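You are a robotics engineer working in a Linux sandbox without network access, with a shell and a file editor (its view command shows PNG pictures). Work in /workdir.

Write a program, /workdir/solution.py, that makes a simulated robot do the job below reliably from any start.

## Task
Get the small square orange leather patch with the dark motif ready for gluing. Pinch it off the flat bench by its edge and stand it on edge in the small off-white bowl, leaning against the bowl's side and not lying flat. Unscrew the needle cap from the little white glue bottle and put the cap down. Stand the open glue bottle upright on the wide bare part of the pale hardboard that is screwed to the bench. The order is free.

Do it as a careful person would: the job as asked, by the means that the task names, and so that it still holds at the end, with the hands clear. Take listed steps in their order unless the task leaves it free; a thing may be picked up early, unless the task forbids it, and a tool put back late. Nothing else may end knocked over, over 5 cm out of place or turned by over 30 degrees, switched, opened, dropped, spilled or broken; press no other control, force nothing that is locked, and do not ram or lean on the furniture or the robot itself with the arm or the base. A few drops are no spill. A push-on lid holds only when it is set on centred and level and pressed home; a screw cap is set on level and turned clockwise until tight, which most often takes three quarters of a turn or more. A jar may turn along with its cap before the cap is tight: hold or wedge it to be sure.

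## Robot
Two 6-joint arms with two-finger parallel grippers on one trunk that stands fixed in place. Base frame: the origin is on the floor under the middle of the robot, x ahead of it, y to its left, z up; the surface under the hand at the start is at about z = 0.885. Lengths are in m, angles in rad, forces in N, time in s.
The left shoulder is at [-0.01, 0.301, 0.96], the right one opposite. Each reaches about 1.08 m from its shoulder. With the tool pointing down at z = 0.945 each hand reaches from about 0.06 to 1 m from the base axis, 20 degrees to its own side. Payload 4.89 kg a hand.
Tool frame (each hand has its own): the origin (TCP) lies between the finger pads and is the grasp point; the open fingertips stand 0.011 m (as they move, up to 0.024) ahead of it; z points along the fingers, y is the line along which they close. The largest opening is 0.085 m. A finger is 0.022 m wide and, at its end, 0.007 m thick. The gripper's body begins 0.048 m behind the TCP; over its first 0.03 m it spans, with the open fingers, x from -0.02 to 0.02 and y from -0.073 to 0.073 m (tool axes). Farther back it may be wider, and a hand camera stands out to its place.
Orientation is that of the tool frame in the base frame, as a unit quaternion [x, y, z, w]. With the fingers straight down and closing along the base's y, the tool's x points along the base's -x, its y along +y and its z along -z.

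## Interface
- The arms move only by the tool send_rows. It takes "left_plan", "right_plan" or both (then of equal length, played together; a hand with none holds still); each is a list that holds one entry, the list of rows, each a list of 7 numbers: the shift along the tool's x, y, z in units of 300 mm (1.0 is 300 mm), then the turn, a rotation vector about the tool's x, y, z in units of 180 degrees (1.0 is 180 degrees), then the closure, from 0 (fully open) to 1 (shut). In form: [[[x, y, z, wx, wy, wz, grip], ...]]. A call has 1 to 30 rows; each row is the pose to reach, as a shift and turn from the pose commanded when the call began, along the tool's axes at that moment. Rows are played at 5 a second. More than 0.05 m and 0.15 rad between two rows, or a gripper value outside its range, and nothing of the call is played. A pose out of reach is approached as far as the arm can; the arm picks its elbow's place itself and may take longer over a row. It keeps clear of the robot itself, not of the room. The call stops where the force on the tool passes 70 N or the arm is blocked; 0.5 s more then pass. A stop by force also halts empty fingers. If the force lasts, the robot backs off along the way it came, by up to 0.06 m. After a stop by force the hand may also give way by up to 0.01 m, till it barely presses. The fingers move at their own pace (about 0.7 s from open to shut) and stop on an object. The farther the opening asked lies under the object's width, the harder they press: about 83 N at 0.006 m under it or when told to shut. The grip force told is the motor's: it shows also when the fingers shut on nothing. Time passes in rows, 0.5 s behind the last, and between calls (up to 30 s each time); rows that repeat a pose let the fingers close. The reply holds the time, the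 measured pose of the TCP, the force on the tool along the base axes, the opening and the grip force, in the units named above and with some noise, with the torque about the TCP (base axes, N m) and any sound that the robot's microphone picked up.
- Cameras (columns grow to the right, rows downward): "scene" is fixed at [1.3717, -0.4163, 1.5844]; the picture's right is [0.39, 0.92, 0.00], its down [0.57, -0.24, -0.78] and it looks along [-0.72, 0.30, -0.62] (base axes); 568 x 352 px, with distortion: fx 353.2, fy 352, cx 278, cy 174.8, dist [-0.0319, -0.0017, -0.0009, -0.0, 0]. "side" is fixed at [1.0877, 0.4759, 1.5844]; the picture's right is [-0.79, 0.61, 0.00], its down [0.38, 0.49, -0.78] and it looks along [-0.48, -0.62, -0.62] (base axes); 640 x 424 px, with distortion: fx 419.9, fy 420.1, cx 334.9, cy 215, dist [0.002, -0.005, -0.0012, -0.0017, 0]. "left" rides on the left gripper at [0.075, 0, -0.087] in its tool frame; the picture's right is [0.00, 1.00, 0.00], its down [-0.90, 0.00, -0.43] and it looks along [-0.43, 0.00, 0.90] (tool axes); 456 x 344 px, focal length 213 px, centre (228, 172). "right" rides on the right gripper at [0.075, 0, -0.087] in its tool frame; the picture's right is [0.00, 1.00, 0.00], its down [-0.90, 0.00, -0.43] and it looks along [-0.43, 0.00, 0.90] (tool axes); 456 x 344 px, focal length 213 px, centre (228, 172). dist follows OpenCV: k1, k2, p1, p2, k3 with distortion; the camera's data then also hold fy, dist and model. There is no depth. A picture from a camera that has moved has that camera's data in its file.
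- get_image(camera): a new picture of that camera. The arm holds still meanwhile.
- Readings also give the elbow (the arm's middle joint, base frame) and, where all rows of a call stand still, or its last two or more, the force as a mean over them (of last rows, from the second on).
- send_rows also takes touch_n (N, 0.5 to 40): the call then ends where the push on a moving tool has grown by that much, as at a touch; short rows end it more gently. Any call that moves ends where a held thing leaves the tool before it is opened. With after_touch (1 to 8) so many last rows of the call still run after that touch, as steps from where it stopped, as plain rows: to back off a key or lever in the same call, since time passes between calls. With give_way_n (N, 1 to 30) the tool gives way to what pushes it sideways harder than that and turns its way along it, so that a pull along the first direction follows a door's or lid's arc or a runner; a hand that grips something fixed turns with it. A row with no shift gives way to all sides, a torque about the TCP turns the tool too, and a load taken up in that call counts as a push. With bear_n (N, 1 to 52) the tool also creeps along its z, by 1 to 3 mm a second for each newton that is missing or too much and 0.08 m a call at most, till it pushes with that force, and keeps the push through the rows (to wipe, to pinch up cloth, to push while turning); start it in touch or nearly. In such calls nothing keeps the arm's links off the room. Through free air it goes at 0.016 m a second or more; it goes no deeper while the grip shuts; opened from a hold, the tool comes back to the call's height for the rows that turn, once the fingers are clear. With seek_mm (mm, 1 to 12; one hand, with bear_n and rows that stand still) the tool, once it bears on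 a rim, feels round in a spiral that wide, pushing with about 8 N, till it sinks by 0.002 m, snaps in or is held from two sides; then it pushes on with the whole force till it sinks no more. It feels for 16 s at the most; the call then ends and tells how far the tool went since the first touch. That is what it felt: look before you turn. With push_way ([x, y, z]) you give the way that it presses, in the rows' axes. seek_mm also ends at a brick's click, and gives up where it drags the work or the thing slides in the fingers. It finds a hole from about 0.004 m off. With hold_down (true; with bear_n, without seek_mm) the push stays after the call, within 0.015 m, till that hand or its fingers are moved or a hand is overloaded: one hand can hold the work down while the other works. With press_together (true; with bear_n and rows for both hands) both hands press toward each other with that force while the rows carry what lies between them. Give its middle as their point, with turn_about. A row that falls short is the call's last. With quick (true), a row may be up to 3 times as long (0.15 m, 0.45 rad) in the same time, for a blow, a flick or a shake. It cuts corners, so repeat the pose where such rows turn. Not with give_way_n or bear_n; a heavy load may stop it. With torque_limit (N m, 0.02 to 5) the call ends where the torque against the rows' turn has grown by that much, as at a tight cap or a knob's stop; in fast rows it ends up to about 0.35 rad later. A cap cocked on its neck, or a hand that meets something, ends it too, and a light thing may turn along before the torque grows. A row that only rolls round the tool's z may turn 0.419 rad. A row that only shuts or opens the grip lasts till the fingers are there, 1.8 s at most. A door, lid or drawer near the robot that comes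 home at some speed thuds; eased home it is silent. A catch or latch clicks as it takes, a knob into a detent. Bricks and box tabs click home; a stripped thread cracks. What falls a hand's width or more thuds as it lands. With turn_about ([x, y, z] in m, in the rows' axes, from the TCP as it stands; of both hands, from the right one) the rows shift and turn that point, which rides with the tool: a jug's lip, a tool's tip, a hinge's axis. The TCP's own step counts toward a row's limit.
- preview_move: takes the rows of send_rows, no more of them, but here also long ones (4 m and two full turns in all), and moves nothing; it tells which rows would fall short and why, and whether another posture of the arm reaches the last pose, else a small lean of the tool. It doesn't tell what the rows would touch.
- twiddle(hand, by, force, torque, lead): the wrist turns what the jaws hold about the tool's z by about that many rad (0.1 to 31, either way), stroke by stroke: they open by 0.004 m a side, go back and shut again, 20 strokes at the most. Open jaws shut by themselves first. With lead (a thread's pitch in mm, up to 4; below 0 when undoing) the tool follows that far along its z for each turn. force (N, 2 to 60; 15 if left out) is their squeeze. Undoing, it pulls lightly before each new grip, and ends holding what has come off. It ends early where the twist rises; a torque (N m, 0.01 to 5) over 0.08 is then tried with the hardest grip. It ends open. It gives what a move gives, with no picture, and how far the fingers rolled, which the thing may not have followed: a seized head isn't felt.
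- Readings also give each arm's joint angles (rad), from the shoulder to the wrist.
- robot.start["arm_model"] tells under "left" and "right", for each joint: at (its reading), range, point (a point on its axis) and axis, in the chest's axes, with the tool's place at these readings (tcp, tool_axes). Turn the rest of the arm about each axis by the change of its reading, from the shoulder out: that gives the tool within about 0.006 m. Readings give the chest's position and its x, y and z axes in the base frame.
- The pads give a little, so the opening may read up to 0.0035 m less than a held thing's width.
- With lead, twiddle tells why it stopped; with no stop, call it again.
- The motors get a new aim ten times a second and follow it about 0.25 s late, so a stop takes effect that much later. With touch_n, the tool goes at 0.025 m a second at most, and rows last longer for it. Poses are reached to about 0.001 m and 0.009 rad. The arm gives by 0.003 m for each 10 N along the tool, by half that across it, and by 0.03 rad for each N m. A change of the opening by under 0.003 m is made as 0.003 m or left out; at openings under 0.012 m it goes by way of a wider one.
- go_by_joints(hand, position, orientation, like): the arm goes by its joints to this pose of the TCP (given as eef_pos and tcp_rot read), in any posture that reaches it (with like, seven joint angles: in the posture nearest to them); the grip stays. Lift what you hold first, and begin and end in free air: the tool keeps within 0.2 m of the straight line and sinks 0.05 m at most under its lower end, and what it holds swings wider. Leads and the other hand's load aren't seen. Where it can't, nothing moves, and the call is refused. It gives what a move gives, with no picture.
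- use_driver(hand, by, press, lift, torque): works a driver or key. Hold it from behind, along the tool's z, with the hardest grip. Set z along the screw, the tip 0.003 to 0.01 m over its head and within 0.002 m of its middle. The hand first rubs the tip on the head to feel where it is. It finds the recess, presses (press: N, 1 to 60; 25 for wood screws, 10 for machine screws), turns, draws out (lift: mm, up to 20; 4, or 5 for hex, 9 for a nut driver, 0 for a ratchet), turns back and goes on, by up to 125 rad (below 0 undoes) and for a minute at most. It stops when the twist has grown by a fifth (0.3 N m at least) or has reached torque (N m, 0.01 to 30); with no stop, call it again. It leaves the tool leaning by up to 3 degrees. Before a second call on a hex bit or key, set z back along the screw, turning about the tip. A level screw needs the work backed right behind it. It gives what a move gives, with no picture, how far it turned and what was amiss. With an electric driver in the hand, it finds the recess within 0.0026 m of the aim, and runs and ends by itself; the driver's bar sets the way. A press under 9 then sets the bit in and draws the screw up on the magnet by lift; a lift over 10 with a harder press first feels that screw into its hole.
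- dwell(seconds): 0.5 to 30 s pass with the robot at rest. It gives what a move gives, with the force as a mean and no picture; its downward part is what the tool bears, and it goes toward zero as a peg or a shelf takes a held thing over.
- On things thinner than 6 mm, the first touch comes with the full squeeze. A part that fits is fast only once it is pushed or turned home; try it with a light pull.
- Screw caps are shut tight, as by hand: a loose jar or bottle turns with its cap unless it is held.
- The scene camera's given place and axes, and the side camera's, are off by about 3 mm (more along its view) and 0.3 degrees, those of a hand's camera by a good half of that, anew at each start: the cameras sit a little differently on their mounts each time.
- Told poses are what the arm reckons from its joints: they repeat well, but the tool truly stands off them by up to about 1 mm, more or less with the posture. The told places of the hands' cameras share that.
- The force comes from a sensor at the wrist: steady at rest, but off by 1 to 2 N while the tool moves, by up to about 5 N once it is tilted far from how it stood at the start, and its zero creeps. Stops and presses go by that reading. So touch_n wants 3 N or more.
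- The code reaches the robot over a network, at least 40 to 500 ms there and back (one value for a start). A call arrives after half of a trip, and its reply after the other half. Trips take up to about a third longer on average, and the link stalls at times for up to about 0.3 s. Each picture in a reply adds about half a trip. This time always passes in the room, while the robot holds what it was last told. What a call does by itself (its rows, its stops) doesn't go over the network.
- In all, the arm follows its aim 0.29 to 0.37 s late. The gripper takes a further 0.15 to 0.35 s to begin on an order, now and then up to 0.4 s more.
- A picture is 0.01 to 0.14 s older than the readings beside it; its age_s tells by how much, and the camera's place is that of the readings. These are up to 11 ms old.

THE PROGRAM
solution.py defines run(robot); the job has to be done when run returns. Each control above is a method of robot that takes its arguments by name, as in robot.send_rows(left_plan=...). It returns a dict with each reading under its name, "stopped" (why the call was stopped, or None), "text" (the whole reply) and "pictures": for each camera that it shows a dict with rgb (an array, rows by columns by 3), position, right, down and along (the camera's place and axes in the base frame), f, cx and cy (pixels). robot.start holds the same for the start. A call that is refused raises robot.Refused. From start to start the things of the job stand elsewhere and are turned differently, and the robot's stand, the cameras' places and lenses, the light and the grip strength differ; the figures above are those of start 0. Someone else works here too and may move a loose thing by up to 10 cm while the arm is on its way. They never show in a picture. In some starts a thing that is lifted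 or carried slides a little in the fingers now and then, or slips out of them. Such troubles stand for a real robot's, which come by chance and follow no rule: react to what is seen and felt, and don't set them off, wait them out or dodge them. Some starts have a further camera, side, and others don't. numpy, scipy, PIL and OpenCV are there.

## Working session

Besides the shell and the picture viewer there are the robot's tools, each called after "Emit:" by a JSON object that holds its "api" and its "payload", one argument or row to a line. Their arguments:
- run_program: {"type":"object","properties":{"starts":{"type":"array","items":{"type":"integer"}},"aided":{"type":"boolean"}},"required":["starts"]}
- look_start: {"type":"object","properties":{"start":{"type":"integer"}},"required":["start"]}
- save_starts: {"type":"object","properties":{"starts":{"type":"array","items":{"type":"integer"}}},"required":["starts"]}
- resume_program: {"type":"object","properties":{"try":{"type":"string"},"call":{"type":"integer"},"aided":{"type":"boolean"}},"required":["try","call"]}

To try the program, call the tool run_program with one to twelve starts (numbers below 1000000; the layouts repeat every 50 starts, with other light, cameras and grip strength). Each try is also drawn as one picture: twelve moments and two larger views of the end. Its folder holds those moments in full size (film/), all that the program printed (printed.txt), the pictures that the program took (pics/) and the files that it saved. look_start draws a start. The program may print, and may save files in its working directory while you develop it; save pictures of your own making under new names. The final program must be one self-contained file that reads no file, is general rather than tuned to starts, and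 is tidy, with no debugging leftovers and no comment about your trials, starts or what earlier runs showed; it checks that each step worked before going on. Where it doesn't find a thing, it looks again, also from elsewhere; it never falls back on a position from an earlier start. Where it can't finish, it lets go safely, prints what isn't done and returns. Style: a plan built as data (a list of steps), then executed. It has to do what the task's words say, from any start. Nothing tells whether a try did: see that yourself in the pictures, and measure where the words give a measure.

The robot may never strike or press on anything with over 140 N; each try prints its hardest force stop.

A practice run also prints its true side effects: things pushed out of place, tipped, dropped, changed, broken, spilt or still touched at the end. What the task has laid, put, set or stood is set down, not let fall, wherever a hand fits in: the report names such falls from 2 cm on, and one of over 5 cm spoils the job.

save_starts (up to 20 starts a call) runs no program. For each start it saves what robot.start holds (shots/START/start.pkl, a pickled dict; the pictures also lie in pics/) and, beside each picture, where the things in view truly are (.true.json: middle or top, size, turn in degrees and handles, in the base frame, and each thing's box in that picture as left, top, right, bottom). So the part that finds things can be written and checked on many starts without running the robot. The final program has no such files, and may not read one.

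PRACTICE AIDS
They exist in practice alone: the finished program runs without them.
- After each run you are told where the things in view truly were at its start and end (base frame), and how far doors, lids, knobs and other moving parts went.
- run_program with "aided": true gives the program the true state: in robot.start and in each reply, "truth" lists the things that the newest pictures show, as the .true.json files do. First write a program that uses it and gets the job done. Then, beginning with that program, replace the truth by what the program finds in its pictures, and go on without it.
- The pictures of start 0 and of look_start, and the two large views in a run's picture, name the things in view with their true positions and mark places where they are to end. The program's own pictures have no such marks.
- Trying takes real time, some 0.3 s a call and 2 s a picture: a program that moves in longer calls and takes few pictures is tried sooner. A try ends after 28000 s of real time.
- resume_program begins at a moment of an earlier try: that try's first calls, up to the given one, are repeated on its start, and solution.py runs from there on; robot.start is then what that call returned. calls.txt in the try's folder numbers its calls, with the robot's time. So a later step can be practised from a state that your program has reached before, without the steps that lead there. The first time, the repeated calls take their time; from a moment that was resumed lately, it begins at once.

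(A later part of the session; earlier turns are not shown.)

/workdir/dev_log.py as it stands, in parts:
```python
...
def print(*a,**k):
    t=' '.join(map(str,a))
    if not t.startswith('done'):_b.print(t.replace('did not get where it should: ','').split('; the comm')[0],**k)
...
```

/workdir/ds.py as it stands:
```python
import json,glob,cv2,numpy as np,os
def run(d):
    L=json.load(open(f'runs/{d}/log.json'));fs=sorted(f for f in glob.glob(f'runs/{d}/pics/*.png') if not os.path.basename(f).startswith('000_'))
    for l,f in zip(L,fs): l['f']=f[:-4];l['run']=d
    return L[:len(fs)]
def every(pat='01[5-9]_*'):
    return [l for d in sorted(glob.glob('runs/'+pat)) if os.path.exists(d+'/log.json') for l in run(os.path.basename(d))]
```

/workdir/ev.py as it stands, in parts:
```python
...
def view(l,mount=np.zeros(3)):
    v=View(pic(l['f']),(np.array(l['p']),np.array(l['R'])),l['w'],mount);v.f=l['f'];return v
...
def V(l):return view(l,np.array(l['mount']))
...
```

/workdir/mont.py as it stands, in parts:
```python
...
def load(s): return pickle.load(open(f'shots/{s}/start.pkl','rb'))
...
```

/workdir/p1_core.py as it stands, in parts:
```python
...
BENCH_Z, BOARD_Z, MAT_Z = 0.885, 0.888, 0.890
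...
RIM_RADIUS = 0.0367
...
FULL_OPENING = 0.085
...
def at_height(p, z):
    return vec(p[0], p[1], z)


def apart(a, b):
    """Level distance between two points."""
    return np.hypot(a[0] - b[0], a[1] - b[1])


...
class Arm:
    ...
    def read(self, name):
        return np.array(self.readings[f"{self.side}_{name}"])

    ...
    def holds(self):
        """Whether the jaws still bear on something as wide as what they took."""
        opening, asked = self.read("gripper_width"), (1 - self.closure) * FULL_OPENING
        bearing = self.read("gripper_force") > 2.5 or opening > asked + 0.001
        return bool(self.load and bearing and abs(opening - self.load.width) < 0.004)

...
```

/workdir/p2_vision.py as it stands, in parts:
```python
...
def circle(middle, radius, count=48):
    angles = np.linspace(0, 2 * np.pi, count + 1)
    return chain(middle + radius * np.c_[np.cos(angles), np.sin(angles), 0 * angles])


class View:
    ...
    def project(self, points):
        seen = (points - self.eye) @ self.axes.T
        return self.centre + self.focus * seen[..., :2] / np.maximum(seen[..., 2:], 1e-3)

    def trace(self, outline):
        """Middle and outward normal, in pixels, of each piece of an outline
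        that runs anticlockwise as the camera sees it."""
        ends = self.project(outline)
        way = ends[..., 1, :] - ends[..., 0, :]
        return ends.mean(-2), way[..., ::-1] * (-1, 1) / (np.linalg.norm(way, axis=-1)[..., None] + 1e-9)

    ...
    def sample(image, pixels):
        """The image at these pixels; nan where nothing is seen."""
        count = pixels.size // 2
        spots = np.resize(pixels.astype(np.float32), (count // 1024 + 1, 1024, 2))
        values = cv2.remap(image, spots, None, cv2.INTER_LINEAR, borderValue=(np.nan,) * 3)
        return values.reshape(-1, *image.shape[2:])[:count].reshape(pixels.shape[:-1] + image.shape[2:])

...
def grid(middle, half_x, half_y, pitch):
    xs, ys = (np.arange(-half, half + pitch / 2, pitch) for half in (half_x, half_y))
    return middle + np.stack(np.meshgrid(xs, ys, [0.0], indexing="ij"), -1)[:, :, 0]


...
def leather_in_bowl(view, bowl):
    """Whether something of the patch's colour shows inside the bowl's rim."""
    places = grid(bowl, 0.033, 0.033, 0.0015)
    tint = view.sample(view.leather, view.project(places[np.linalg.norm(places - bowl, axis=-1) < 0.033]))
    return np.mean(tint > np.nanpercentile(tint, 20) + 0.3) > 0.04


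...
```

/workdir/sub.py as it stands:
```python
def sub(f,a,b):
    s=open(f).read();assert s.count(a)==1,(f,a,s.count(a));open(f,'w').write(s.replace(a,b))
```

```bash
cd /workdir && sed -n 320,610p p3_job.py; cat mk.sh dev_log.py tl.py ev.py m.py
```

```text
            return choice
        drag_patch(job, arms)
        job.failed_pinches.clear()
        survey(job)
    raise Trouble("there is no room to pinch the patch")


def pinch_patch(job):
    """Come down on the patch, correcting by each new look, and close lightly on its edges."""
    arm, heading = choose_pinch(job)
    job.failed_pinches.append((arm, heading))
    job.use(arm).jaws(0.05)

    def look_again(leeway):
        seen = find_flat_patch(arm.look(), job.on_surface(job.patch.middle), 0.03, job.in_front)
        if not seen or apart(seen.middle, job.patch.middle) > leeway or abs(seen.axes[:, 0] @ flat(heading)) < 0.98:
            raise Trouble("the patch is no longer where it was seen")
        if seen.axes[:, 0] @ flat(heading) < 0:
            seen = Patch(seen.middle, seen.axes * (-1, -1, 1), seen.skews[::-1])
        job.patch = seen
        return heading_of(seen.axes[:, 0])

    place, axes = pinch_pose(job.patch, heading)
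    arm.travel(place + UP * 0.05, axes)
    for height, leeway in ((0.012, 0.015), (0.006, 0.004)):
        heading = look_again(leeway)
        place, axes = pinch_pose(job.patch, heading)
        arm.go(place + UP * height, axes, step=0.012)
    if not arm.touch_down(place[2], 0.006, force=4):
        raise Trouble("the fingers did not meet the bench")
    arm.move(arm.pose[0] - UP * 0.001)
    look_again(0.0025)
    if not arm.grasp(PATCH_WIDTH - 0.001, Load(PATCH_WIDTH, (place, axes))):
        raise Trouble("the fingers did not catch the patch's edges")
    middle = arm.pose[1].T @ (job.patch.middle - arm.pose[0])
    job.held = Patch(middle * (1, 0, 1), axes.T @ patch_axes(heading), job.patch.skews)
    arm.shift(UP * 0.018, step=0.006)
    if not arm.holds():
        raise Trouble("the patch stayed on the bench")


def see_held_patch(job, view):
    """The front edge of the held patch, in the tool's frame, and the angle between the patch and the bench
    when the fingers point down."""
    patch = find_held_patch(view, job.held)
    if not (patch and job.arm.holds()):
        raise Trouble("the patch is not between the fingers")
    slope = np.degrees(np.arctan2(patch.axes[2, 0], patch.axes[0, 0]))
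    foot = patch.middle + patch.axes[:, 0] * PATCH_LENGTH / 2
    if abs(slope - PINCH_TILT) > 15 or np.linalg.norm(foot - PAD_CORNER) < 0.034:
        raise Trouble("the patch has slid too far between the fingers")
    return foot, slope


def hover_by_bowl(job):
    """Bring the patch, hanging from the fingers, to just short of the bowl, wherever that is now."""
    arm, misses = job.arm, 0
    for _ in range(8):
        headings = lean_headings(job, arm)
        if not headings:
            raise Trouble(f"the bowl is out of the {arm.side} arm's reach")
        job.lean_heading = headings[0]
        place, axes = over_bowl_pose(job.bowl, job.lean_heading)
        place = place + flat(job.lean_heading) * (0.0, 0.11, -0.11)[misses % 3]
        seen = None
        if arm.room(place, axes, job.obstacles(bowl=False)) > 0:
            arm.travel(place, axes, CARRY_Z)
            view = arm.look()
            see_held_patch(job, view)
            job.failed_pinches.clear()
            seen = find_bowl(view, place, 0.15)
        if seen is None:
            misses += 1
            continue
        arrived = misses % 3 == 0 and apart(seen, job.bowl) < 0.015
        job.bowl, misses = seen, 0
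        if arrived:
            return
    raise Trouble("the bowl is no longer where it was seen")


def lower_into_bowl(job):
    """Lower the patch, almost upright, to just over the bowl's floor; False if the bowl has gone."""
    arm, way = job.arm, flat(job.lean_heading)
    foot, slope = see_held_patch(job, arm.look())
    axes = tool_axes(job.lean_heading + 180, STAND_SLOPE - slope)
    for back, z, step in ((0.010, BOWL_RIM_Z + 0.01, 0.015), (0.012, BOWL_FLOOR_Z + 0.002, 0.008)):
        arm.go(at_height(job.bowl, z) - way * back - axes @ foot, axes, step=step, turn=0.1)
        view = arm.look()
        if np.linalg.norm(see_held_patch(job, view)[0] - foot) > 0.003 or not bowl_is_at(view, job.bowl):
            return False
    return True


def carry_patch(job):
    arm = job.arm
    upright = tool_axes(heading_of(job.patch.axes[:, 0]) + 180)
    arm.go(at_height(arm.pose[0], CARRY_Z), upright, step=0.012, turn=0.1)
    try:
        for _ in range(3):
            hover_by_bowl(job)
            if lower_into_bowl(job):
                return
    finally:
        job.failed_leans.append((arm, job.lean_heading))
    raise Trouble("the patch does not get into the bowl")


def lean_patch(job):
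    """Bring the patch up against the bowl's side, which centres the bowl on it, and stand it on
    the floor. The jaws open only a little, so that they stay clear of the rim."""
    arm = job.arm
    place, axes = arm.aim
    place = place - flat(job.lean_heading) * 0.012
    arm.go(place, step=0.002)
    if not arm.move(place - UP * 0.009, step=0.0006, hold=0, strained=True, touch_n=2.5):
        arm.move(arm.pose[0] + UP * 0.0005)
    arm.release(PATCH_WIDTH + 0.0021)
    arm.shift(-axes[:, 2] * 0.035, step=0.005)


def look_into_bowl(job):
    """A view down into the bowl, wherever that is now."""
    for _ in range(3):
        if job.bowl is None:
            survey(job, patch=False)
        for arm in sorted(job.arms, key=lambda arm: arm is not job.arm):
            headings = lean_headings(job, arm)
            if headings:
                heading = job.lean_heading if job.lean_heading in headings else headings[0]
                place, axes = over_bowl_pose(job.bowl, heading)
                job.use(arm).travel(place, axes, place[2])
                view = arm.look()
                job.bowl = find_bowl(view, job.bowl, 0.03)
                if job.bowl is not None:
                    return view
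                break
    raise Trouble("the inside of the bowl can't be seen")


def patch_leans(job):
    job.bowl_filled = False
    view = look_into_bowl(job)
    job.bowl_filled = leather_in_bowl(view, job.bowl)
    leaning = find_leaning_patch(view, job.bowl) if job.bowl_filled else None
    return leaning is not None and leaning[1] > LEAST_SLOPE


# ---------------------------------------------------------------- a patch that has slid flat

def bowl_moves(job, heading, stations, cost=0.0):
    """Merit, arm and tool poses of each way to take the bowl through the stations (place, lift, tilt)."""
    path = []
    for bowl, lift, tilt in stations:
        axes = tool_axes(heading, tilt)
        path.append((at_height(bowl, BOWL_RIM_Z - 0.003 + lift) + axes[:, 2] * 0.002, axes))
    way_in, way_out = ((place - axes[:, 2] * 0.07, axes) for place, axes in (path[0], path[-1]))
    poses = [way_in, *path, way_out] + [(at_height(place, TRAVEL_Z), axes) for place, axes in (way_in, way_out)]
    for arm in job.arms:
        rooms = list(takewhile(lambda room: room > 0, (arm.room(*pose, job.obstacles(bowl=False)) for pose in poses)))
        if len(rooms) == len(poses):
            yield min(*rooms, 0.03) - cost, arm, [way_in, *path, way_out]


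def move_bowl(job, moves):
    """By the best move that the arm can follow: grip the bowl across its rim, carry it and set it down."""
    for _, arm, (way_in, first, *carry, last, way_out) in sorted(moves, key=lambda move: -move[0])[:5]:
        job.use(arm).jaws(FULL_OPENING)
        arm.travel(*way_in)
        if arm.can_follow([first, *carry, last, way_out]):
            break
    else:
        raise Trouble("there is no room to move the bowl")
    arm.go(*first, step=0.005, touch_n=6)
    if not arm.grasp(0.069, Load(2 * BOWL_RADIUS, first)):
        raise Trouble("the hand did not get hold of the bowl")
    for pose in carry:
        arm.go(*pose, step=0.012, turn=0.1, hold=2)
    arm.move(last[0] - UP * 0.001, step=0.003, touch_n=20)
    arm.release(FULL_OPENING)
    arm.go(*way_out, step=0.01)


def shift_bowl(job, goal):
    move_bowl(job, [move for tilt in (0, 30) for heading in range(0, 360, 30) for move in bowl_moves(
        job, heading, [(job.bowl, 0, tilt), (job.bowl, 0.008, tilt), (goal, 0.008, tilt), (goal, 0, tilt)])])
    job.bowl = goal
    look_into_bowl(job)
    if apart(job.bowl, goal) > 0.015:
        raise Trouble("the bowl did not get to its place")


def tipping_moves(job, bowl):
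    """The ways to tip the bowl out over the bare strip from this place, and to bring it back."""
    moves = []
    for heading in range(0, 360, 15):
        ahead, landing = bowl + flat(heading) * 0.06, bowl + flat(heading) * 0.1
        x, y, _ = landing - job.corner
        if (abs(x - STRIP_MIDDLE) < 0.1 and -0.2 < y < 0.55
                and min(apart(point, landing) for point in np.linspace(bowl, job.bowl_home, 9)) > 0.08):
            stations = [(bowl, 0, 45), (bowl, 0.02, 45), (ahead, 0.02, 45), (ahead, 0.02, -15), (ahead, 0.02, -72),
                        (ahead, 0.035, -72), (bowl, 0.035, 45), (bowl, 0, 45)]
            moves += bowl_moves(job, heading, stations, cost=0.1 * abs(x - STRIP_MIDDLE))
    return moves


def empty_bowl(job):
    """No finger fits behind a patch that has slid flat in the bowl: tip it out, low over the
    bare bench. Where the arm has no room for that, the bowl is first moved towards the middle."""
    if not job.bowl_filled:
        return
    if job.bowl_home is None:
        job.bowl_home = job.bowl
    middle = vec(job.corner[0] + STRIP_MIDDLE + 0.03, -0.08, BOWL_RIM_Z)
    places = np.linspace(job.bowl, middle, int(apart(job.bowl, middle) / 0.05) + 2)
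    place = next((place for place in places if tipping_moves(job, place)), None)
    if place is None:
        raise Trouble("there is no room to tip the patch out of the bowl")
    if apart(place, job.bowl) > 0:
        shift_bowl(job, place)
    move_bowl(job, tipping_moves(job, job.bowl) or tipping_moves(job, place))
    job.bowl_filled = leather_in_bowl(look_into_bowl(job), job.bowl)
    if job.bowl_filled:
        raise Trouble("the patch is still in the bowl")


def put_bowl_back(job):
    if job.bowl_home is not None and job.bowl is not None:
        if apart(job.bowl, job.bowl_home) > 0.02:
            shift_bowl(job, job.bowl_home)
        job.bowl_home = None


# ---------------------------------------------------------------- the plan

# A goal's steps are run, from the first one again after a mishap, until its check passes.
Goal = namedtuple("Goal", "wording needs steps check tries")

BENCH = Goal("find the bare part of the hardboard", None,
             [check_cameras, find_spot], spot_is_known, 2)
BOTTLE = Goal("stand the glue bottle on the hardboard", BENCH,
              [locate_bottle, pick_bottle, stand_bottle], bottle_is_on_board, 4)
CAP = Goal("unscrew the cap", BOTTLE,
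           [hold_bottle, unscrew_cap, put_cap_down, release_bottle], bottle_is_open, 3)
CAP_DOWN = Goal("put the cap down without letting it fall", CAP, [], cap_was_set_down, 1)
PATCH = Goal("lean the patch in the bowl", BENCH,
             [empty_bowl, put_bowl_back, survey, pinch_patch, carry_patch, lean_patch], patch_leans, 8)
PLAN = [BENCH, BOTTLE, CAP, CAP_DOWN, PATCH]


def attempt(job, action):
    """What the action returns; after a mishap the hands let go and the answer is False."""
    try:
        return action(job)
    except (Trouble, ValueError) as trouble:
        print(f"{action.__name__}: {trouble}")
    for arm in job.arms:
        try:
            arm.let_go()
        except Trouble as trouble:
            print(f"letting go: {trouble}")
    return False


def reach(job, goal):
    for _ in range(goal.tries):
        all(attempt(job, step) is not False for step in goal.steps)
        if attempt(job, goal.check):
            return True
    return False


def park_arms(job):
    for arm in job.arms:
        arm.park()


def run(robot):
    job, done = Job(robot), {}
    for review in (False, True):
        for goal in PLAN:
            ready = goal.needs is None or done[goal.needs.wording]
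            done[goal.wording] = ready and (review and attempt(job, goal.check) or reach(job, goal))
    attempt(job, park_arms)
    for wording, finished in done.items():
        print(f"{'done' if finished else 'NOT DONE'}: {wording}")
#!/bin/bash
# ./mk.sh [extra files]  -> solution.py
cd /workdir; python3 - "$@" <<'P'
import sys
open('solution.py','w').write('\n\n\n'.join(open(f).read().strip('\n') for f in ['p1_core.py','p2_vision.py','p3_job.py']+sys.argv[1:])+'\n')
P
python3 -c "import solution"


import json as _json, sys as _sys
_LOG=[];_T={};_NOTE=[]
def _look(self):
    r=self.robot.get_image(camera=self.side);f=_sys._getframe(1);names=[]
    while f and len(names)<3:names.append(f.f_code.co_name);f=f.f_back
    _T.pop('needle cap',None)
    for t in r.get('truth',[]):_T[t['name']]=t
    _LOG.append(dict(tag=names[0],via=names,side=self.side,p=self.pose[0].tolist(),R=self.pose[1].tolist(),w=float(self.read('gripper_width')),t=self.readings['t'],mount=self.mount.tolist(),
        found=[],truth={k:_T[k] for k in ('square leather patch','dye dish','glue bottle','needle cap','bare hardboard') if k in _T}))
    return View(r['pictures'][self.side],self.pose,self.read('gripper_width'),self.mount)
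Arm.look=_look
def _plain(x):
    if isinstance(x,(tuple,list)):return [_plain(y) for y in x]
    return np.asarray(x).tolist() if x is not None else None
def _wrap(name):
    f=globals()[name]
    def g(*a,**k):
        r=f(*a,**k);_LOG[-1]['found'].append([name,_plain(r),_plain(a[1]) if len(a)>1 else None])
        if name=='find_leaning_patch':print('lean',None if r is None else round(r[1]),_T.get('square leather patch',{}).get('tilt',''),end=' ')
        return r
    globals()[name]=g
for _n in 'measure_mount find_mat_corner is_bare find_bottle find_held_bottle mouth_is_open find_bowl bowl_is_at find_flat_patch find_held_patch leather_in_bowl find_leaning_patch'.split():_wrap(_n)
_CALLS=[];_send=Arm.send
def _logsend(self,rows,**o):
    s=_send(self,rows,**o);f=_sys._getframe(1)
    while f.f_code.co_name in('move','go','shift','travel','touch_down','jaws','park','grasp','release'):f=f.f_back
    _CALLS.append([round(self.readings['t'],1),f.f_code.co_name,f.f_lineno,self.side[0],len(rows),s,self.pose[0].round(4).tolist(),float(self.read('gripper_width')),float(self.read('gripper_force')),self.read('contact_force').tolist()])
    return s
Arm.send=_logsend
_run=run
import builtins as _b
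def print(*a,**k):
    t=' '.join(map(str,a))
    if not t.startswith('done'):_b.print(t.replace('did not get where it should: ','').split('; the comm')[0],**k)
def run(robot):
    try:_run(robot)
    finally:_json.dump(_LOG,open('log.json','w'));_json.dump(_CALLS,open('moves.json','w'))
import json,sys
r=sys.argv[1];a,b=float(sys.argv[2]),float(sys.argv[3]);only=sys.argv[4].split(',') if len(sys.argv)>4 else None
M=json.load(open(f'runs/{r}/moves.json'));L=json.load(open(f'runs/{r}/log.json'))
def sh(x):
    if isinstance(x,list):return [round(y,3) for y in (x[0] if isinstance(x[0],list) else x)]
    return x
ev=[(m[0],m[1][:10],m[3],(m[5] or '')[11:45],[round(x,3) for x in m[6]],m[7],m[8],m[9][2]) for m in M if a<m[0]<b and (only is None or m[1] in only)]
ev+=[(round(l['t'],1),'LOOK',k,l['via'][0][:10],[(f[0].replace('find_','')[:6],sh(f[1])) for f in l['found']]) for k,l in enumerate(L) if a<l['t']<b]
for e in sorted(ev,key=lambda e:e[0]):print(*e)
import json,glob,cv2,numpy as np,sys,time
from ds import every
exec(open('p1_core.py').read());exec(open('p2_vision.py').read())
def pic(f):
    c=json.load(open(f+'.json'));c['rgb']=cv2.imread(f+'.png')[:,:,::-1].copy();return c
def view(l,mount=np.zeros(3)):
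    v=View(pic(l['f']),(np.array(l['p']),np.array(l['R'])),l['w'],mount);v.f=l['f'];return v
def draw(v,outs,size=120,half=None,gamma=.7):
    i=cv2.imread(v.f+'.png');i=(255*(i/255.)**gamma).astype(np.uint8);px=np.concatenate([v.project(o).reshape(-1,2) for o in outs]);c=(px.min(0)+px.max(0))/2
    r=half or (px.max(0)-px.min(0)).max()*.62;s=size/2/r;M=np.array([[s,0,size/2-s*c[0]],[0,s,size/2-s*c[1]]])
    i=cv2.warpAffine(i,M,(size,size),flags=cv2.INTER_CUBIC)
    for o,col in zip(outs,((0,255,0),(255,0,255),(0,255,255))):
        for p in v.project(o).mean(-2):q=M@[*p,1];cv2.circle(i,(int(q[0]*16),int(q[1]*16)),12,col,-1,cv2.LINE_AA,4)
    return i
def sheet(ims,n,out='v/a.png'):
    h,w=ims[0].shape[:2];M=np.zeros(((len(ims)+n-1)//n*h,n*w,3),np.uint8)
    for k,i in enumerate(ims):M[k//n*h:k//n*h+h,k%n*w:k%n*w+w]=i
    cv2.imwrite(out,M)
np.set_printoptions(precision=1,suppress=True,linewidth=170)
import ds
SH=[];_snap=snap
def snap(*a,**k):
    r=_snap(*a,**k);SH.append(r);return r
def P(a):return Patch(np.array(a[0]),np.array(a[1]),tuple(a[2]))
def V(l):return view(l,np.array(l['mount']))
def stat(name,rows,n=None):
    a=np.array(rows,float);f=lambda x:' '.join('%.2f'%y for y in x);print(name,len(rows),'/',n,'| mean',f(a.mean(0)),'| sd',f(a.std(0)),'| min',f(a.min(0)),'| max',f(a.max(0))) if len(rows) else print(name,'none of',n)
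import sys,cv2,glob,numpy as np
# m.py out cols scale files...  (file@x0,y0,x1,y1 crops)
out,cols,sc=sys.argv[1],int(sys.argv[2]),float(sys.argv[3])
ims=[]
for a in sys.argv[4:]:
    f,_,c=a.partition('@')
    for g in sorted(glob.glob(f)):
        i=cv2.imread(g)
        if c: x0,y0,x1,y1=map(int,c.split(','));i=i[y0:y1,x0:x1]
        i=cv2.resize(i,None,fx=sc,fy=sc,interpolation=cv2.INTER_CUBIC if sc>1 else cv2.INTER_AREA)
        p=g.split('/');cv2.putText(i,(p[1].split('start')[-1]+' ' if len(p)>2 else '')+p[-1][:-4],(2,12),0,.42,(0,255,255),1);ims.append(i)
h=max(i.shape[0] for i in ims); w=max(i.shape[1] for i in ims)
M=np.zeros(((len(ims)+cols-1)//cols*h,cols*w,3),np.uint8)
for k,i in enumerate(ims): M[k//cols*h:k//cols*h+i.shape[0],k%cols*w:k%cols*w+i.shape[1]]=i
cv2.imwrite('v/'+out+'.png',M)
```

```bash
cd /workdir && python3 tl.py 044_start103 270 400 | cut -c1-170; cat runs/044_start103/printed.txt
```

```text
270.2 bottle_is_ r  [0.688, -0.341, 1.048] 0.0299 0.0 0.8
270.2 LOOK 25 bottle_is_ [('bottle', [0.69, -0.341, 0.888]), ('bottle', [0.689, -0.343, 0.888]), ('bottle', [0.689, -0.339, 0.888]), ('bottle', [0.693, -0.34, 0.888]), ('
274.3 lookouts r  [0.519, -0.335, 1.164] 0.0299 0.0 0.4
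278.0 lookouts r  [0.35, -0.331, 1.28] 0.0299 0.0 0.2
278.0 LOOK 26 lookouts [('bowl', [0.382, -0.471, 0.92]), ('flat_p', [0.317, -0.057, 0.886])]
280.8 pinch_patc r  [0.35, -0.33, 1.28] 0.05 0.1 0.1
286.2 pinch_patc r  [0.301, -0.035, 1.041] 0.05 0.1 -1.5
288.4 pinch_patc r  [0.305, -0.034, 0.956] 0.05 0.0 -0.9
288.4 LOOK 27 look_again [('flat_p', [0.32, -0.055, 0.886])]
291.1 pinch_patc r  [0.307, -0.033, 0.918] 0.05 0.1 -1.0
291.1 LOOK 28 look_again [('flat_p', [0.32, -0.055, 0.886])]
292.6 pinch_patc r  [0.306, -0.032, 0.912] 0.05 0.0 -1.0
295.1 pinch_patc r row 9 (right hand): the force on t [0.306, -0.032, 0.906] 0.05 0.0 -0.3
296.3 pinch_patc r  [0.306, -0.032, 0.906] 0.05 0.0 2.3
296.3 LOOK 29 look_again [('flat_p', [0.32, -0.055, 0.886])]
298.0 pinch_patc r  [0.306, -0.031, 0.907] 0.0415 2.8 5.8
299.4 pinch_patc r  [0.306, -0.031, 0.907] 0.0415 3.1 5.3
301.8 pinch_patc r  [0.307, -0.032, 0.923] 0.0415 2.3 -1.3
303.2 let_go r  [0.307, -0.032, 0.923] 0.053 0.1 -1.4
306.2 let_go r  [0.282, 0.01, 0.957] 0.0537 0.0 -1.7
307.7 look_into_ r  [0.282, 0.01, 1.0] 0.053 0.1 -1.2
312.1 look_into_ r  [0.395, -0.449, 1.002] 0.053 0.0 -0.1
312.1 LOOK 30 look_into_ [('bowl', [0.383, -0.474, 0.92]), ('leathe', True), ('leanin', None)]
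314.2 move_bowl r  [0.395, -0.449, 1.002] 0.0853 0.0 -0.1
315.4 move_bowl r  [0.395, -0.45, 1.04] 0.0853 0.1 0.1
317.8 move_bowl r  [0.371, -0.52, 1.04] 0.0853 0.0 0.7
319.2 move_bowl r  [0.37, -0.521, 0.964] 0.0853 0.0 0.6
323.8 move_bowl r  [0.384, -0.473, 0.915] 0.0853 0.1 0.5
325.1 move_bowl r  [0.384, -0.473, 0.915] 0.0694 0.0 0.4
326.5 move_bowl r  [0.384, -0.473, 0.915] 0.0694 0.1 0.2
327.9 let_go r  [0.384, -0.473, 0.915] 0.0853 0.0 0.6
330.7 let_go r  [0.372, -0.514, 0.958] 0.0853 0.1 0.7
332.2 look_into_ r  [0.373, -0.514, 1.0] 0.0853 0.0 0.6
334.6 look_into_ r  [0.387, -0.45, 1.0] 0.0853 0.1 0.8
334.6 LOOK 31 look_into_ [('bowl', None)]
336.1 lookouts r  [0.387, -0.45, 1.04] 0.0853 0.0 0.9
338.9 lookouts r  [0.368, -0.39, 1.16] 0.0853 0.0 1.0
341.9 lookouts r  [0.35, -0.33, 1.28] 0.0853 0.1 -0.3
341.9 LOOK 32 lookouts [('bowl', [0.339, -0.398, 0.92])]
345.9 look_into_ r  [0.338, -0.374, 1.139] 0.0853 0.1 0.8
349.2 look_into_ r  [0.326, -0.419, 1.0] 0.0853 0.1 0.6
349.2 LOOK 33 look_into_ [('bowl', [0.341, -0.396, 0.92]), ('leathe', False)]
350.9 move_bowl r  [0.326, -0.419, 1.0] 0.0853 0.1 0.3
352.1 move_bowl r  [0.326, -0.419, 1.04] 0.0853 0.1 0.4
356.9 move_bowl r  [0.334, -0.424, 1.04] 0.0853 0.0 0.9
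361.9 move_bowl r  [0.341, -0.43, 1.04] 0.0853 0.1 0.5
363.2 move_bowl r  [0.341, -0.429, 0.976] 0.0853 0.1 0.7
367.8 move_bowl r  [0.342, -0.395, 0.915] 0.0853 0.1 0.7
369.8 move_bowl r  [0.341, -0.395, 0.915] 0.0734 24.7 1.3
371.2 move_bowl r  [0.341, -0.395, 0.915] 0.0734 25.2 1.1
372.6 move_bowl r  [0.341, -0.395, 0.924] 0.0734 25.2 -0.5
375.9 move_bowl r  [0.383, -0.474, 0.923] 0.0734 24.9 -0.5
378.1 move_bowl r  [0.383, -0.474, 0.915] 0.0734 24.7 0.8
379.7 move_bowl r  [0.383, -0.474, 0.915] 0.0847 0.0 0.5
382.9 move_bowl r  [0.383, -0.508, 0.977] 0.0847 0.0 0.1
384.2 look_into_ r  [0.383, -0.508, 0.999] 0.0847 0.0 0.9
385.6 look_into_ r  [0.387, -0.45, 1.0] 0.0847 0.1 0.9
385.6 LOOK 34 look_into_ [('bowl', [0.383, -0.479, 0.92])]
387.2 lookouts r  [0.388, -0.45, 1.04] 0.0847 0.0 0.5
390.0 lookouts r  [0.369, -0.39, 1.16] 0.0847 0.1 0.2
392.9 lookouts r  [0.35, -0.33, 1.28] 0.0847 0.1 0.5
392.9 LOOK 35 lookouts [('bowl', [0.382, -0.476, 0.92]), ('flat_p', [0.318, -0.058, 0.886])]
395.9 pinch_patc r  [0.35, -0.33, 1.28] 0.05 0.1 0.5
399.9 pinch_patc r  [0.331, -0.08, 1.04] 0.05 0.0 1.1
pinch_patch: the patch stayed on the bench
lean None  empty_bowl: the hand did not get hold of the bowl
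lean 77  lean 77  
```

```bash
cd /workdir && python3 -c "
from ds import every
L=every('044_start103');print(' '.join(L[k]['f']+'.png' for k in (30,31,33)))" > /tmp/f; python3 m.py a 3 1 $(cat /tmp/f)
```

```text
(no output)
```

View /workdir/v/a.png

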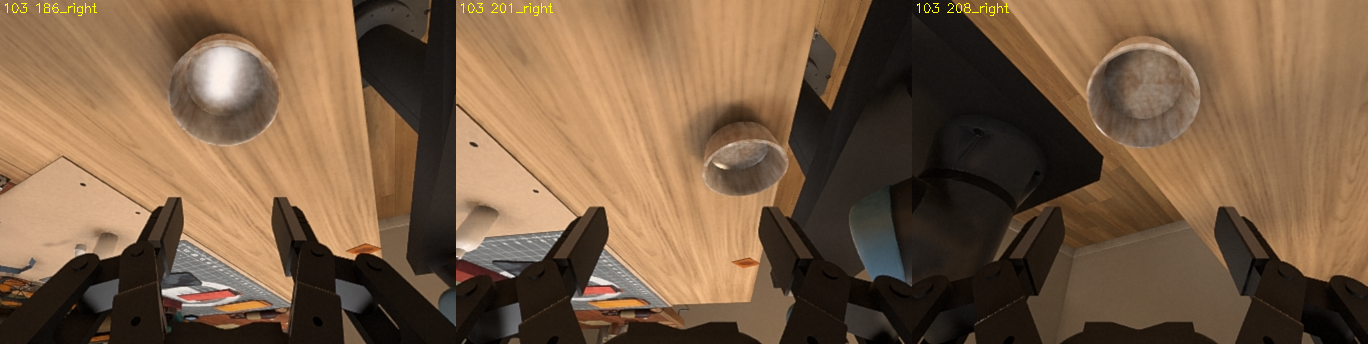

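```bash
cd /workdir && cat ds.py
cat > q1.py <<'E'
import json,glob,numpy as np
rows=[]
for d in sorted(glob.glob('runs/0[34]*_start*')):
    try:M=json.load(open(d+'/moves.json'))
    except: continue
    if int(d[5:8])<37: continue
    i=0
    while i<len(M):
        m=M[i]
        if m[1]=='pinch_patch' and m[7]<0.044 and m[4]==3:
            seq=[]
            j=i
            while j<len(M) and M[j][1] not in('let_go','look_into_bowl') and M[j][7]<0.043:
                seq.append(M[j]);j+=1
            end=M[j][1] if j<len(M) else ''
            print(d[5:],m[0],m[7],' '.join('%.0f'%s[8] if s[8]>3 else '%.1f'%s[8] for s in seq),'| %.4f'%seq[-1][7] if seq else '',end)
            i=j+1
        else:i+=1
E
python3 q1.py
```

```text
import json,glob,cv2,numpy as np,os
def run(d):
    L=json.load(open(f'runs/{d}/log.json'));fs=sorted(f for f in glob.glob(f'runs/{d}/pics/*.png') if not os.path.basename(f).startswith('000_'))
    for l,f in zip(L,fs): l['f']=f[:-4];l['run']=d
    return L[:len(fs)]
def every(pat='01[5-9]_*'):
    return [l for d in sorted(glob.glob('runs/'+pat)) if os.path.exists(d+'/log.json') for l in run(os.path.basename(d))]
037_start18 289.3 0.042 6 6 5 6 6 6 5 6 5 | 0.0420 lean_patch
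037_start21 381.4 0.0416 10 9 10 10 9 10 10 10 | 0.0416 lean_patch
037_start23 273.4 0.042 8 8 9 8 9 8 8 8 | 0.0420 lean_patch
037_start26 283.6 0.042 11 12 11 11 11 11 11 11 | 0.0420 lean_patch
037_start27 280.8 0.0416 10 9 10 10 9 10 9 9 | 0.0416 lean_patch
037_start28 280.7 0.0421 12 12 10 11 11 11 11 11 | 0.0421 lean_patch
037_start31 282.8 0.042 8 8 8 8 8 8 7 7 | 0.0420 lean_patch
037_start32 322.0 0.0416 6 6 5 6 5 6 6 6 | 0.0416 lean_patch
037_start33 320.8 0.0416 7 6 7 6 7 7 7 7 | 0.0416 lean_patch
037_start36 387.3 0.042 16 16 16 16 16 16 16 16 | 0.0420 lean_patch
037_start39 305.3 0.0415 6 6 6 6 6 6 6 6 | 0.0415 lean_patch
037_start7 290.9 0.042 11 11 11 11 11 11 11 11 11 | 0.0420 lean_patch
039_start52 349.6 0.0414 3 2.9 4 3 4 4 4 4 | 0.0414 lean_patch
039_start54 332.2 0.0419 7 7 8 7 7 7 7 7 | 0.0419 lean_patch
039_start56 305.4 0.0416 8 7 7 7 7 7 8 7 | 0.0416 lean_patch
039_start58 307.6 0.0416 8 7 8 8 8 7 8 7 7 | 0.0416 lean_patch
039_start60 315.5 0.0415 8 7 7 8 7 7 7 7 | 0.0415 lean_patch
039_start62 280.2 0.041 3 0.0 | 0.0407 let_go
039_start62 323.3 0.0414 6 6 6 6 6 6 6 6 6 | 0.0414 lean_patch
039_start64 325.8 0.0414 2.8 3 3 4 4 3 4 3 | 0.0414 lean_patch
039_start66 277.9 0.0421 12 12 13 12 12 12 0.1 | 0.0396 let_go
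039_start66 371.8 0.0421 9 9 9 9 9 9 9 9 | 0.0421 lean_patch
039_start69 287.0 0.042 16 16 16 16 15 16 16 15 | 0.0420 lean_patch
039_start72 331.6 0.042 10 10 10 11 10 10 10 10 10 | 0.0420 lean_patch
039_start74 283.0 0.0418 16 16 16 15 15 16 16 16 | 0.0418 lean_patch
039_start75 354.6 0.042 16 16 16 16 16 16 16 16 | 0.0420 lean_patch
040_start14 58.8 0.0416 7 7 7 6 7 7 7 | 0.0416 lean_patch
040_start14 157.4 0.0416 7 7 7 7 8 7 7 7 | 0.0416 lean_patch
040_start2 68.3 0.0416 4 4 4 5 4 4 4 | 0.0416 lean_patch
040_start2 244.2 0.0419 16 16 16 16 16 16 16 16 | 0.0419 lean_patch
040_start20 59.1 0.0416 2.6 2.0 2.3 2.6 2.0 2.3 1.9 | 0.0416 lean_patch
040_start20 183.0 0.0416 6 6 6 6 6 6 6 6 6 6 | 0.0416 lean_patch
040_start23 61.2 0.042 7 7 7 7 7 8 8 | 0.0420 lean_patch
040_start27 53.3 0.0416 2.5 2.4 1.9 2.3 2.4 2.3 2.0 | 0.0416 lean_patch
040_start27 187.3 0.0416 7 7 7 6 7 7 7 7 | 0.0416 lean_patch
040_start32 95.2 0.0416 6 7 6 6 6 6 6 | 0.0416 lean_patch
040_start5 51.0 0.042 9 8 9 9 9 9 9 8 | 0.0420 lean_patch
040_start5 270.2 0.042 6 6 7 6 6 6 6 6 6 7 7 7 7 6 6 | 0.0420 let_go
040_start5 418.8 0.042 8 7 7 7 7 8 7 8 | 0.0420 lean_patch
040_start7 63.1 0.042 7 7 7 8 7 7 7 7 | 0.0420 lean_patch
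040_start7 263.4 0.042 12 12 12 11 11 12 12 12 11 | 0.0420 lean_patch
043_start18 54.2 0.042 8 8 9 9 9 8 9 8 | 0.0420 lean_patch
043_start18 259.2 0.042 4 | 0.0420 pinch_patch
043_start18 307.1 0.042 9 9 9 9 9 10 9 9 | 0.0420 lean_patch
043_start2 64.8 0.0416 6 6 6 5 6 6 6 | 0.0416 lean_patch
043_start2 222.6 0.0416 4 5 4 4 4 4 4 5 | 0.0416 lean_patch
043_start20 58.9 0.0416 6 7 6 6 6 6 6 | 0.0416 lean_patch
043_start20 173.0 0.0416 6 6 6 5 6 6 6 6 | 0.0416 lean_patch
043_start21 75.3 0.0416 7 7 6 6 7 7 7 | 0.0416 lean_patch
043_start21 199.9 0.0416 7 7 7 7 7 8 7 7 | 0.0416 lean_patch
043_start23 59.5 0.042 8 8 8 8 8 8 8 | 0.0420 lean_patch
043_start23 261.2 0.0416 7 6 6 6 6 6 6 6 6 | 0.0416 lean_patch
043_start29 110.0 0.042 8 8 8 9 8 8 8 | 0.0420 lean_patch
043_start29 219.2 0.042 30 30 30 30 30 30 30 30 | 0.0420 lean_patch
043_start32 94.0 0.0416 6 7 6 6 6 6 6 | 0.0416 lean_patch
043_start32 269.6 0.0419 8 7 8 8 8 7 8 8 8 | 0.0419 lean_patch
043_start37 57.6 0.0416 7 7 7 7 6 7 7 | 0.0416 lean_patch
043_start37 286.4 0.0416 50 0.1 | 0.0407 let_go
043_start37 338.0 0.0416 4 4 4 3 3.0 3 3 3 | 0.0416 lean_patch
044_start100 343.6 0.0421 7 6 6 6 6 6 6 7 | 0.0421 lean_patch
044_start101 294.6 0.0419 9 9 10 9 9 9 9 9 | 0.0419 lean_patch
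044_start103 299.4 0.0415 3 2.3 | 0.0415 let_go
044_start103 414.0 0.0422 6 6 6 6 7 6 7 6 | 0.0422 lean_patch
044_start105 268.3 0.042 17 16 17 16 17 17 16 17 | 0.0420 lean_patch
044_start109 296.6 0.0416 8 8 7 7 7 7 8 8 | 0.0416 lean_patch
044_start111 314.8 0.042 10 10 10 10 10 10 10 10 | 0.0420 lean_patch
044_start113 282.1 0.0417 4 4 4 4 4 4 4 3.0 | 0.0417 lean_patch
044_start115 315.4 0.0415 3 4 3 3 3 2.5 | 0.0415 let_go
044_start115 472.1 0.0415 8 7 7 7 7 7 7 7 | 0.0415 lean_patch
044_start117 438.5 0.0417 7 7 6 6 7 6 6 6 | 0.0417 lean_patch
044_start129 372.5 0.042 7 6 6 6 6 6 6 6 | 0.0420 lean_patch
044_start130 338.1 0.0416 5 5 5 5 5 5 5 5 | 0.0416 lean_patch
044_start134 302.4 0.0416 7 7 7 6 6 6 7 6 | 0.0416 lean_patch
```

```bash
cd /workdir && cat > q2.py <<'E'
from ev import *
import warnings;warnings.simplefilter('ignore')
import pickle
rows=[]
for l in every('0[34]*_start*'):
    f=[x for x in l['found'] if x[0]=='leather_in_bowl']
    if not f:continue
    b=np.array(f[0][2]);v=V(l)
    places=grid(b,.033,.033,.0015);t=v.sample(v.leather,v.project(places[np.linalg.norm(places-b,axis=-1)<.033]))
    rim=v.sample(v.leather,v.trace(circle(b,RIM_RADIUS-.001))[0])
    wood=v.sample(v.leather,v.trace(circle(at_height(b,BENCH_Z),.075))[0])
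    tr=l['truth'].get('square leather patch');lab=None
    if tr:
        m=np.array(tr.get('middle') or tr.get('top'));lab=bool(apart(m,b)<.036)
    rows.append(dict(f=l['f'],res=f[0][1],lab=lab,top=np.nanpercentile(t,96),p20=np.nanpercentile(t,20),med=np.nanmedian(t),rim=np.nanmedian(rim),wood=np.nanmedian(wood),px=v.project(b)))
pickle.dump(rows,open('v/lib.pkl','wb'))
print(len(rows))
for key in('p20','med','rim','wood'):
    for res in (True,False):
        a=np.sort([r['top']-r[key] for r in rows if r['res']==res]);print(key,res,len(a),a[:6].round(2).tolist(),np.median(a).round(2),a[-6:].round(2).tolist())
E
python3 q2.py; python3 - <<'E'
import json,glob,numpy as np
a=[m[8] for d in glob.glob('/workdir/runs/04[34]*_start*') for m in json.load(open(d+'/moves.json')) if m[1] in('lookouts','bottle_is_on_board','locate_bottle','look_into_bowl')]
print(len(a),max(a))
E
```

```text
576 64.6Traceback (most recent call last):
  File "/workdir/q2.py", line 14, in <module>
    m=np.array(tr.get('middle') or tr.get('top'));lab=bool(apart(m,b)<.036)
                                                           ~~~~~^^^^^
  File "<string>", line 69, in apart
IndexError: too many indices for array: array is 0-dimensional, but 1 were indexed
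```

```bash
cd /workdir && python3 - <<'E'
from ds import every
for l in every('036_start*')[:400]:
    if l['truth'].get('square leather patch'):print(l['truth']['square leather patch']);break
import json,glob,numpy as np
a=sorted((m[8],m[7],m[1]) for d in glob.glob('/workdir/runs/04[34]*_start*') for m in json.load(open(d+'/moves.json')) if m[1] in('lookouts','bottle_is_on_board','locate_bottle','look_into_bowl'))
print(a[-14:])
E
```

```text
[(0.2, 0.0505, 'bottle_is_on_board'), (0.2, 0.0505, 'locate_bottle'), (0.2, 0.0847, 'look_into_bowl'), (0.2, 0.0851, 'look_into_bowl'), (0.2, 0.0852, 'lookouts'), (0.2, 0.0853, 'lookouts'), (0.2, 0.0853, 'lookouts'), (51.3, 0.0, 'lookouts'), (53.9, 0.0, 'lookouts'), (53.9, 0.0, 'lookouts'), (54.9, 0.0, 'lookouts'), (55.4, 0.0, 'lookouts'), (64.4, 0.0, 'lookouts'), (64.6, 0.0, 'lookouts')]
```

```bash
cd /workdir && sed -i "s/^    if tr:/    if 0:/" q2.py && python3 q2.py
```

```text
296
p20 True 244 [0.3100000023841858, 0.3199999928474426, 0.3199999928474426, 0.6800000071525574, 0.6899999976158142, 0.6899999976158142] 1.02 [1.1299999952316284, 1.1299999952316284, 1.1299999952316284, 1.149999976158142, 1.149999976158142, 1.159999966621399]
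p20 False 52 [0.12999999523162842, 0.14000000059604645, 0.15000000596046448, 0.15000000596046448, 0.15000000596046448, 0.15000000596046448] 0.17 [0.2199999988079071, 0.23000000417232513, 0.25999999046325684, 0.27000001072883606, 0.28999999165534973, 0.28999999165534973]
med True 244 [0.10999999940395355, 0.1599999964237213, 0.1599999964237213, 0.44999998807907104, 0.49000000953674316, 0.49000000953674316] 0.91 [1.0399999618530273, 1.0399999618530273, 1.0399999618530273, 1.0399999618530273, 1.0399999618530273, 1.0499999523162842]
med False 52 [0.10000000149011612, 0.10000000149011612, 0.10000000149011612, 0.10000000149011612, 0.10000000149011612, 0.10999999940395355] 0.12 [0.12999999523162842, 0.14000000059604645, 0.15000000596046448, 0.1599999964237213, 0.17000000178813934, 0.20999999344348907]
rim True 244 [0.10999999940395355, 0.15000000596046448, 0.15000000596046448, 0.6499999761581421, 0.6499999761581421, 0.6600000262260437] 0.97 [1.100000023841858, 1.1100000143051147, 1.1100000143051147, 1.1100000143051147, 1.1100000143051147, 1.1100000143051147]
rim False 52 [0.05000000074505806, 0.05999999865889549, 0.07000000029802322, 0.07000000029802322, 0.07999999821186066, 0.07999999821186066] 0.13 [0.15000000596046448, 0.15000000596046448, 0.15000000596046448, 0.1599999964237213, 0.17000000178813934, 0.1899999976158142]
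wood True 244 [-0.05999999865889549, -0.03999999910593033, -0.03999999910593033, 0.4699999988079071, 0.47999998927116394, 0.47999998927116394] 0.78 [0.9800000190734863, 0.9800000190734863, 0.9900000095367432, 0.9900000095367432, 0.9900000095367432, 1.0]
wood False 52 [-0.15000000596046448, -0.15000000596046448, -0.14000000059604645, -0.14000000059604645, -0.12999999523162842, -0.11999999731779099] -0.05 [0.029999999329447746, 0.029999999329447746, 0.029999999329447746, 0.03999999910593033, 0.05000000074505806, 0.05999999865889549]
```

```bash
cd /workdir && python3 - <<'E'
from sub import sub
sub('p2_vision.py','''    """Whether something of the patch's colour shows inside the bowl's rim."""
''','''    """Whether something of the patch's colour, much warmer than the rim's, shows inside the bowl."""
''')
sub('p2_vision.py','''    return np.mean(tint > np.nanpercentile(tint, 20) + 0.3) > 0.04
''','''    rim = view.sample(view.leather, view.trace(circle(bowl, RIM_RADIUS - 0.001))[0])
    return np.mean(tint > np.nanmedian(rim) + 0.4) > 0.04
''')
sub('p1_core.py','''        opening, asked = self.read("gripper_width"), (1 - self.closure) * FULL_OPENING
        bearing = self.read("gripper_force") > 2.5 or opening > asked + 0.001
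''','''        opening, asked = self.read("gripper_width"), (1 - self.closure) * FULL_OPENING
        bearing = self.read("gripper_force") > 1.0 or opening > asked + 0.001
''')
E
python3 tl.py 044_start115 325 470 | cut -c1-150 | grep -v lookouts; cat runs/044_start115/printed.txt
```

```text
328.4 lower_into r  [0.324, -0.374, 0.985] 0.0415 3.2 -0.3
328.4 LOOK 32 lower_into [('held_p', [-0.002, -0.001, 0.034]), ('bowl_i', True)]
331.4 lower_into r  [0.325, -0.373, 0.945] 0.0415 2.5 0.1
331.4 LOOK 33 lower_into [('held_p', [-0.002, -0.0, 0.034])]
333.1 let_go r  [0.325, -0.373, 0.946] 0.0531 0.1 0.2
336.1 let_go r  [0.313, -0.393, 1.0] 0.0531 0.1 -0.2
337.7 look_into_ r  [0.336, -0.353, 1.0] 0.0531 0.1 0.2
337.7 LOOK 34 look_into_ [('bowl', [0.324, -0.375, 0.92]), ('leathe', True), ('leanin', None)]
340.1 move_bowl r  [0.336, -0.353, 1.0] 0.0853 0.0 -0.2
341.5 move_bowl r  [0.336, -0.353, 1.04] 0.0853 0.1 -0.6
344.7 move_bowl r  [0.336, -0.42, 1.04] 0.0853 0.1 0.6
346.1 move_bowl r  [0.337, -0.421, 0.965] 0.0853 0.0 0.8
350.9 move_bowl r  [0.323, -0.374, 0.915] 0.0853 0.1 0.5
353.1 move_bowl r  [0.323, -0.373, 0.916] 0.0751 32.5 0.4
354.6 move_bowl r  [0.323, -0.373, 0.916] 0.0751 32.6 0.6
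356.1 move_bowl r  [0.323, -0.373, 0.935] 0.0751 33.5 -1.1
358.9 move_bowl r  [0.308, -0.315, 0.936] 0.0751 33.0 -0.8
362.9 move_bowl r  [0.309, -0.317, 0.934] 0.0751 33.0 -0.7
366.9 move_bowl r  [0.309, -0.319, 0.937] 0.0751 33.0 -0.1
368.5 move_bowl r  [0.309, -0.319, 0.951] 0.0751 33.0 -0.5
374.1 move_bowl r  [0.324, -0.373, 0.951] 0.0751 33.4 -0.9
375.4 move_bowl r  [0.324, -0.373, 0.951] 0.0751 33.2 -0.7
379.6 move_bowl r  [0.324, -0.372, 0.916] 0.0751 33.1 4.1
381.4 move_bowl r  [0.324, -0.372, 0.916] 0.0847 0.1 0.9
384.6 move_bowl r  [0.336, -0.421, 0.964] 0.0847 0.0 0.1
385.9 look_into_ r  [0.336, -0.421, 1.0] 0.0847 0.0 -0.4
389.1 look_into_ r  [0.338, -0.352, 1.001] 0.0847 0.1 -0.1
389.1 LOOK 35 look_into_ [('bowl', [0.322, -0.374, 0.92]), ('leathe', True)]
392.3 let_go r  [0.326, -0.372, 1.056] 0.0847 0.1 -0.3
394.0 look_into_ r  [0.334, -0.352, 1.0] 0.0847 0.1 0.4
394.0 LOOK 36 look_into_ [('bowl', [0.321, -0.374, 0.92]), ('leathe', True), ('leanin', None)]
395.9 move_bowl r  [0.334, -0.352, 1.0] 0.0847 0.0 0.2
397.3 move_bowl r  [0.334, -0.352, 1.041] 0.0847 0.1 -0.6
400.5 move_bowl r  [0.334, -0.42, 1.04] 0.0847 0.0 0.7
401.9 move_bowl r  [0.334, -0.421, 0.965] 0.0847 0.0 0.9
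406.7 move_bowl r  [0.322, -0.373, 0.916] 0.0847 0.0 0.4
408.1 move_bowl r  [0.321, -0.372, 0.916] 0.0751 33.5 1.3
409.5 move_bowl r  [0.321, -0.372, 0.916] 0.0751 33.7 1.3
411.1 move_bowl r  [0.321, -0.372, 0.936] 0.0751 33.1 -0.9
413.9 move_bowl r  [0.306, -0.315, 0.935] 0.0751 33.9 -0.4
417.9 move_bowl r  [0.306, -0.316, 0.935] 0.0751 33.4 -0.1
421.7 move_bowl r  [0.306, -0.318, 0.936] 0.0751 33.6 0.1
423.3 move_bowl r  [0.306, -0.318, 0.952] 0.0751 33.8 -0.2
428.9 move_bowl r  [0.321, -0.373, 0.95] 0.0751 33.5 -0.3
430.1 move_bowl r  [0.321, -0.373, 0.95] 0.0751 34.1 -0.2
434.1 move_bowl r  [0.321, -0.372, 0.916] 0.0751 33.8 5.6
435.9 move_bowl r  [0.321, -0.372, 0.916] 0.0847 0.0 0.9
439.1 move_bowl r  [0.334, -0.421, 0.964] 0.0847 0.0 -0.5
440.4 look_into_ r  [0.334, -0.421, 1.0] 0.0847 0.2 0.0
443.6 look_into_ r  [0.333, -0.353, 1.0] 0.0847 0.0 0.2
443.6 LOOK 37 look_into_ [('bowl', [0.32, -0.374, 0.92]), ('leathe', False)]
453.2 pinch_patc r  [0.35, -0.33, 1.28] 0.0499 0.1 -0.1
458.6 pinch_patc r  [0.281, -0.259, 1.041] 0.0499 0.1 0.8
460.8 pinch_patc r  [0.281, -0.259, 0.956] 0.0499 0.1 0.9
460.8 LOOK 39 look_again [('flat_p', [0.296, -0.285, 0.886])]
463.6 pinch_patc r  [0.284, -0.262, 0.918] 0.0499 0.0 0.6
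463.6 LOOK 40 look_again [('flat_p', [0.297, -0.286, 0.886])]
465.2 pinch_patc r  [0.283, -0.264, 0.912] 0.0499 0.1 0.7
467.7 pinch_patc r row 9 (right hand): the force on t [0.284, -0.263, 0.906] 0.0499 0.0 1.3
468.9 pinch_patc r  [0.284, -0.263, 0.906] 0.0499 0.3 4.5
468.9 LOOK 41 look_again [('flat_p', [0.296, -0.286, 0.886])]
carry_patch: the patch is not between the fingers
lean None  empty_bowl: the patch is still in the bowl
lean None  lean 74  lean 74  
```

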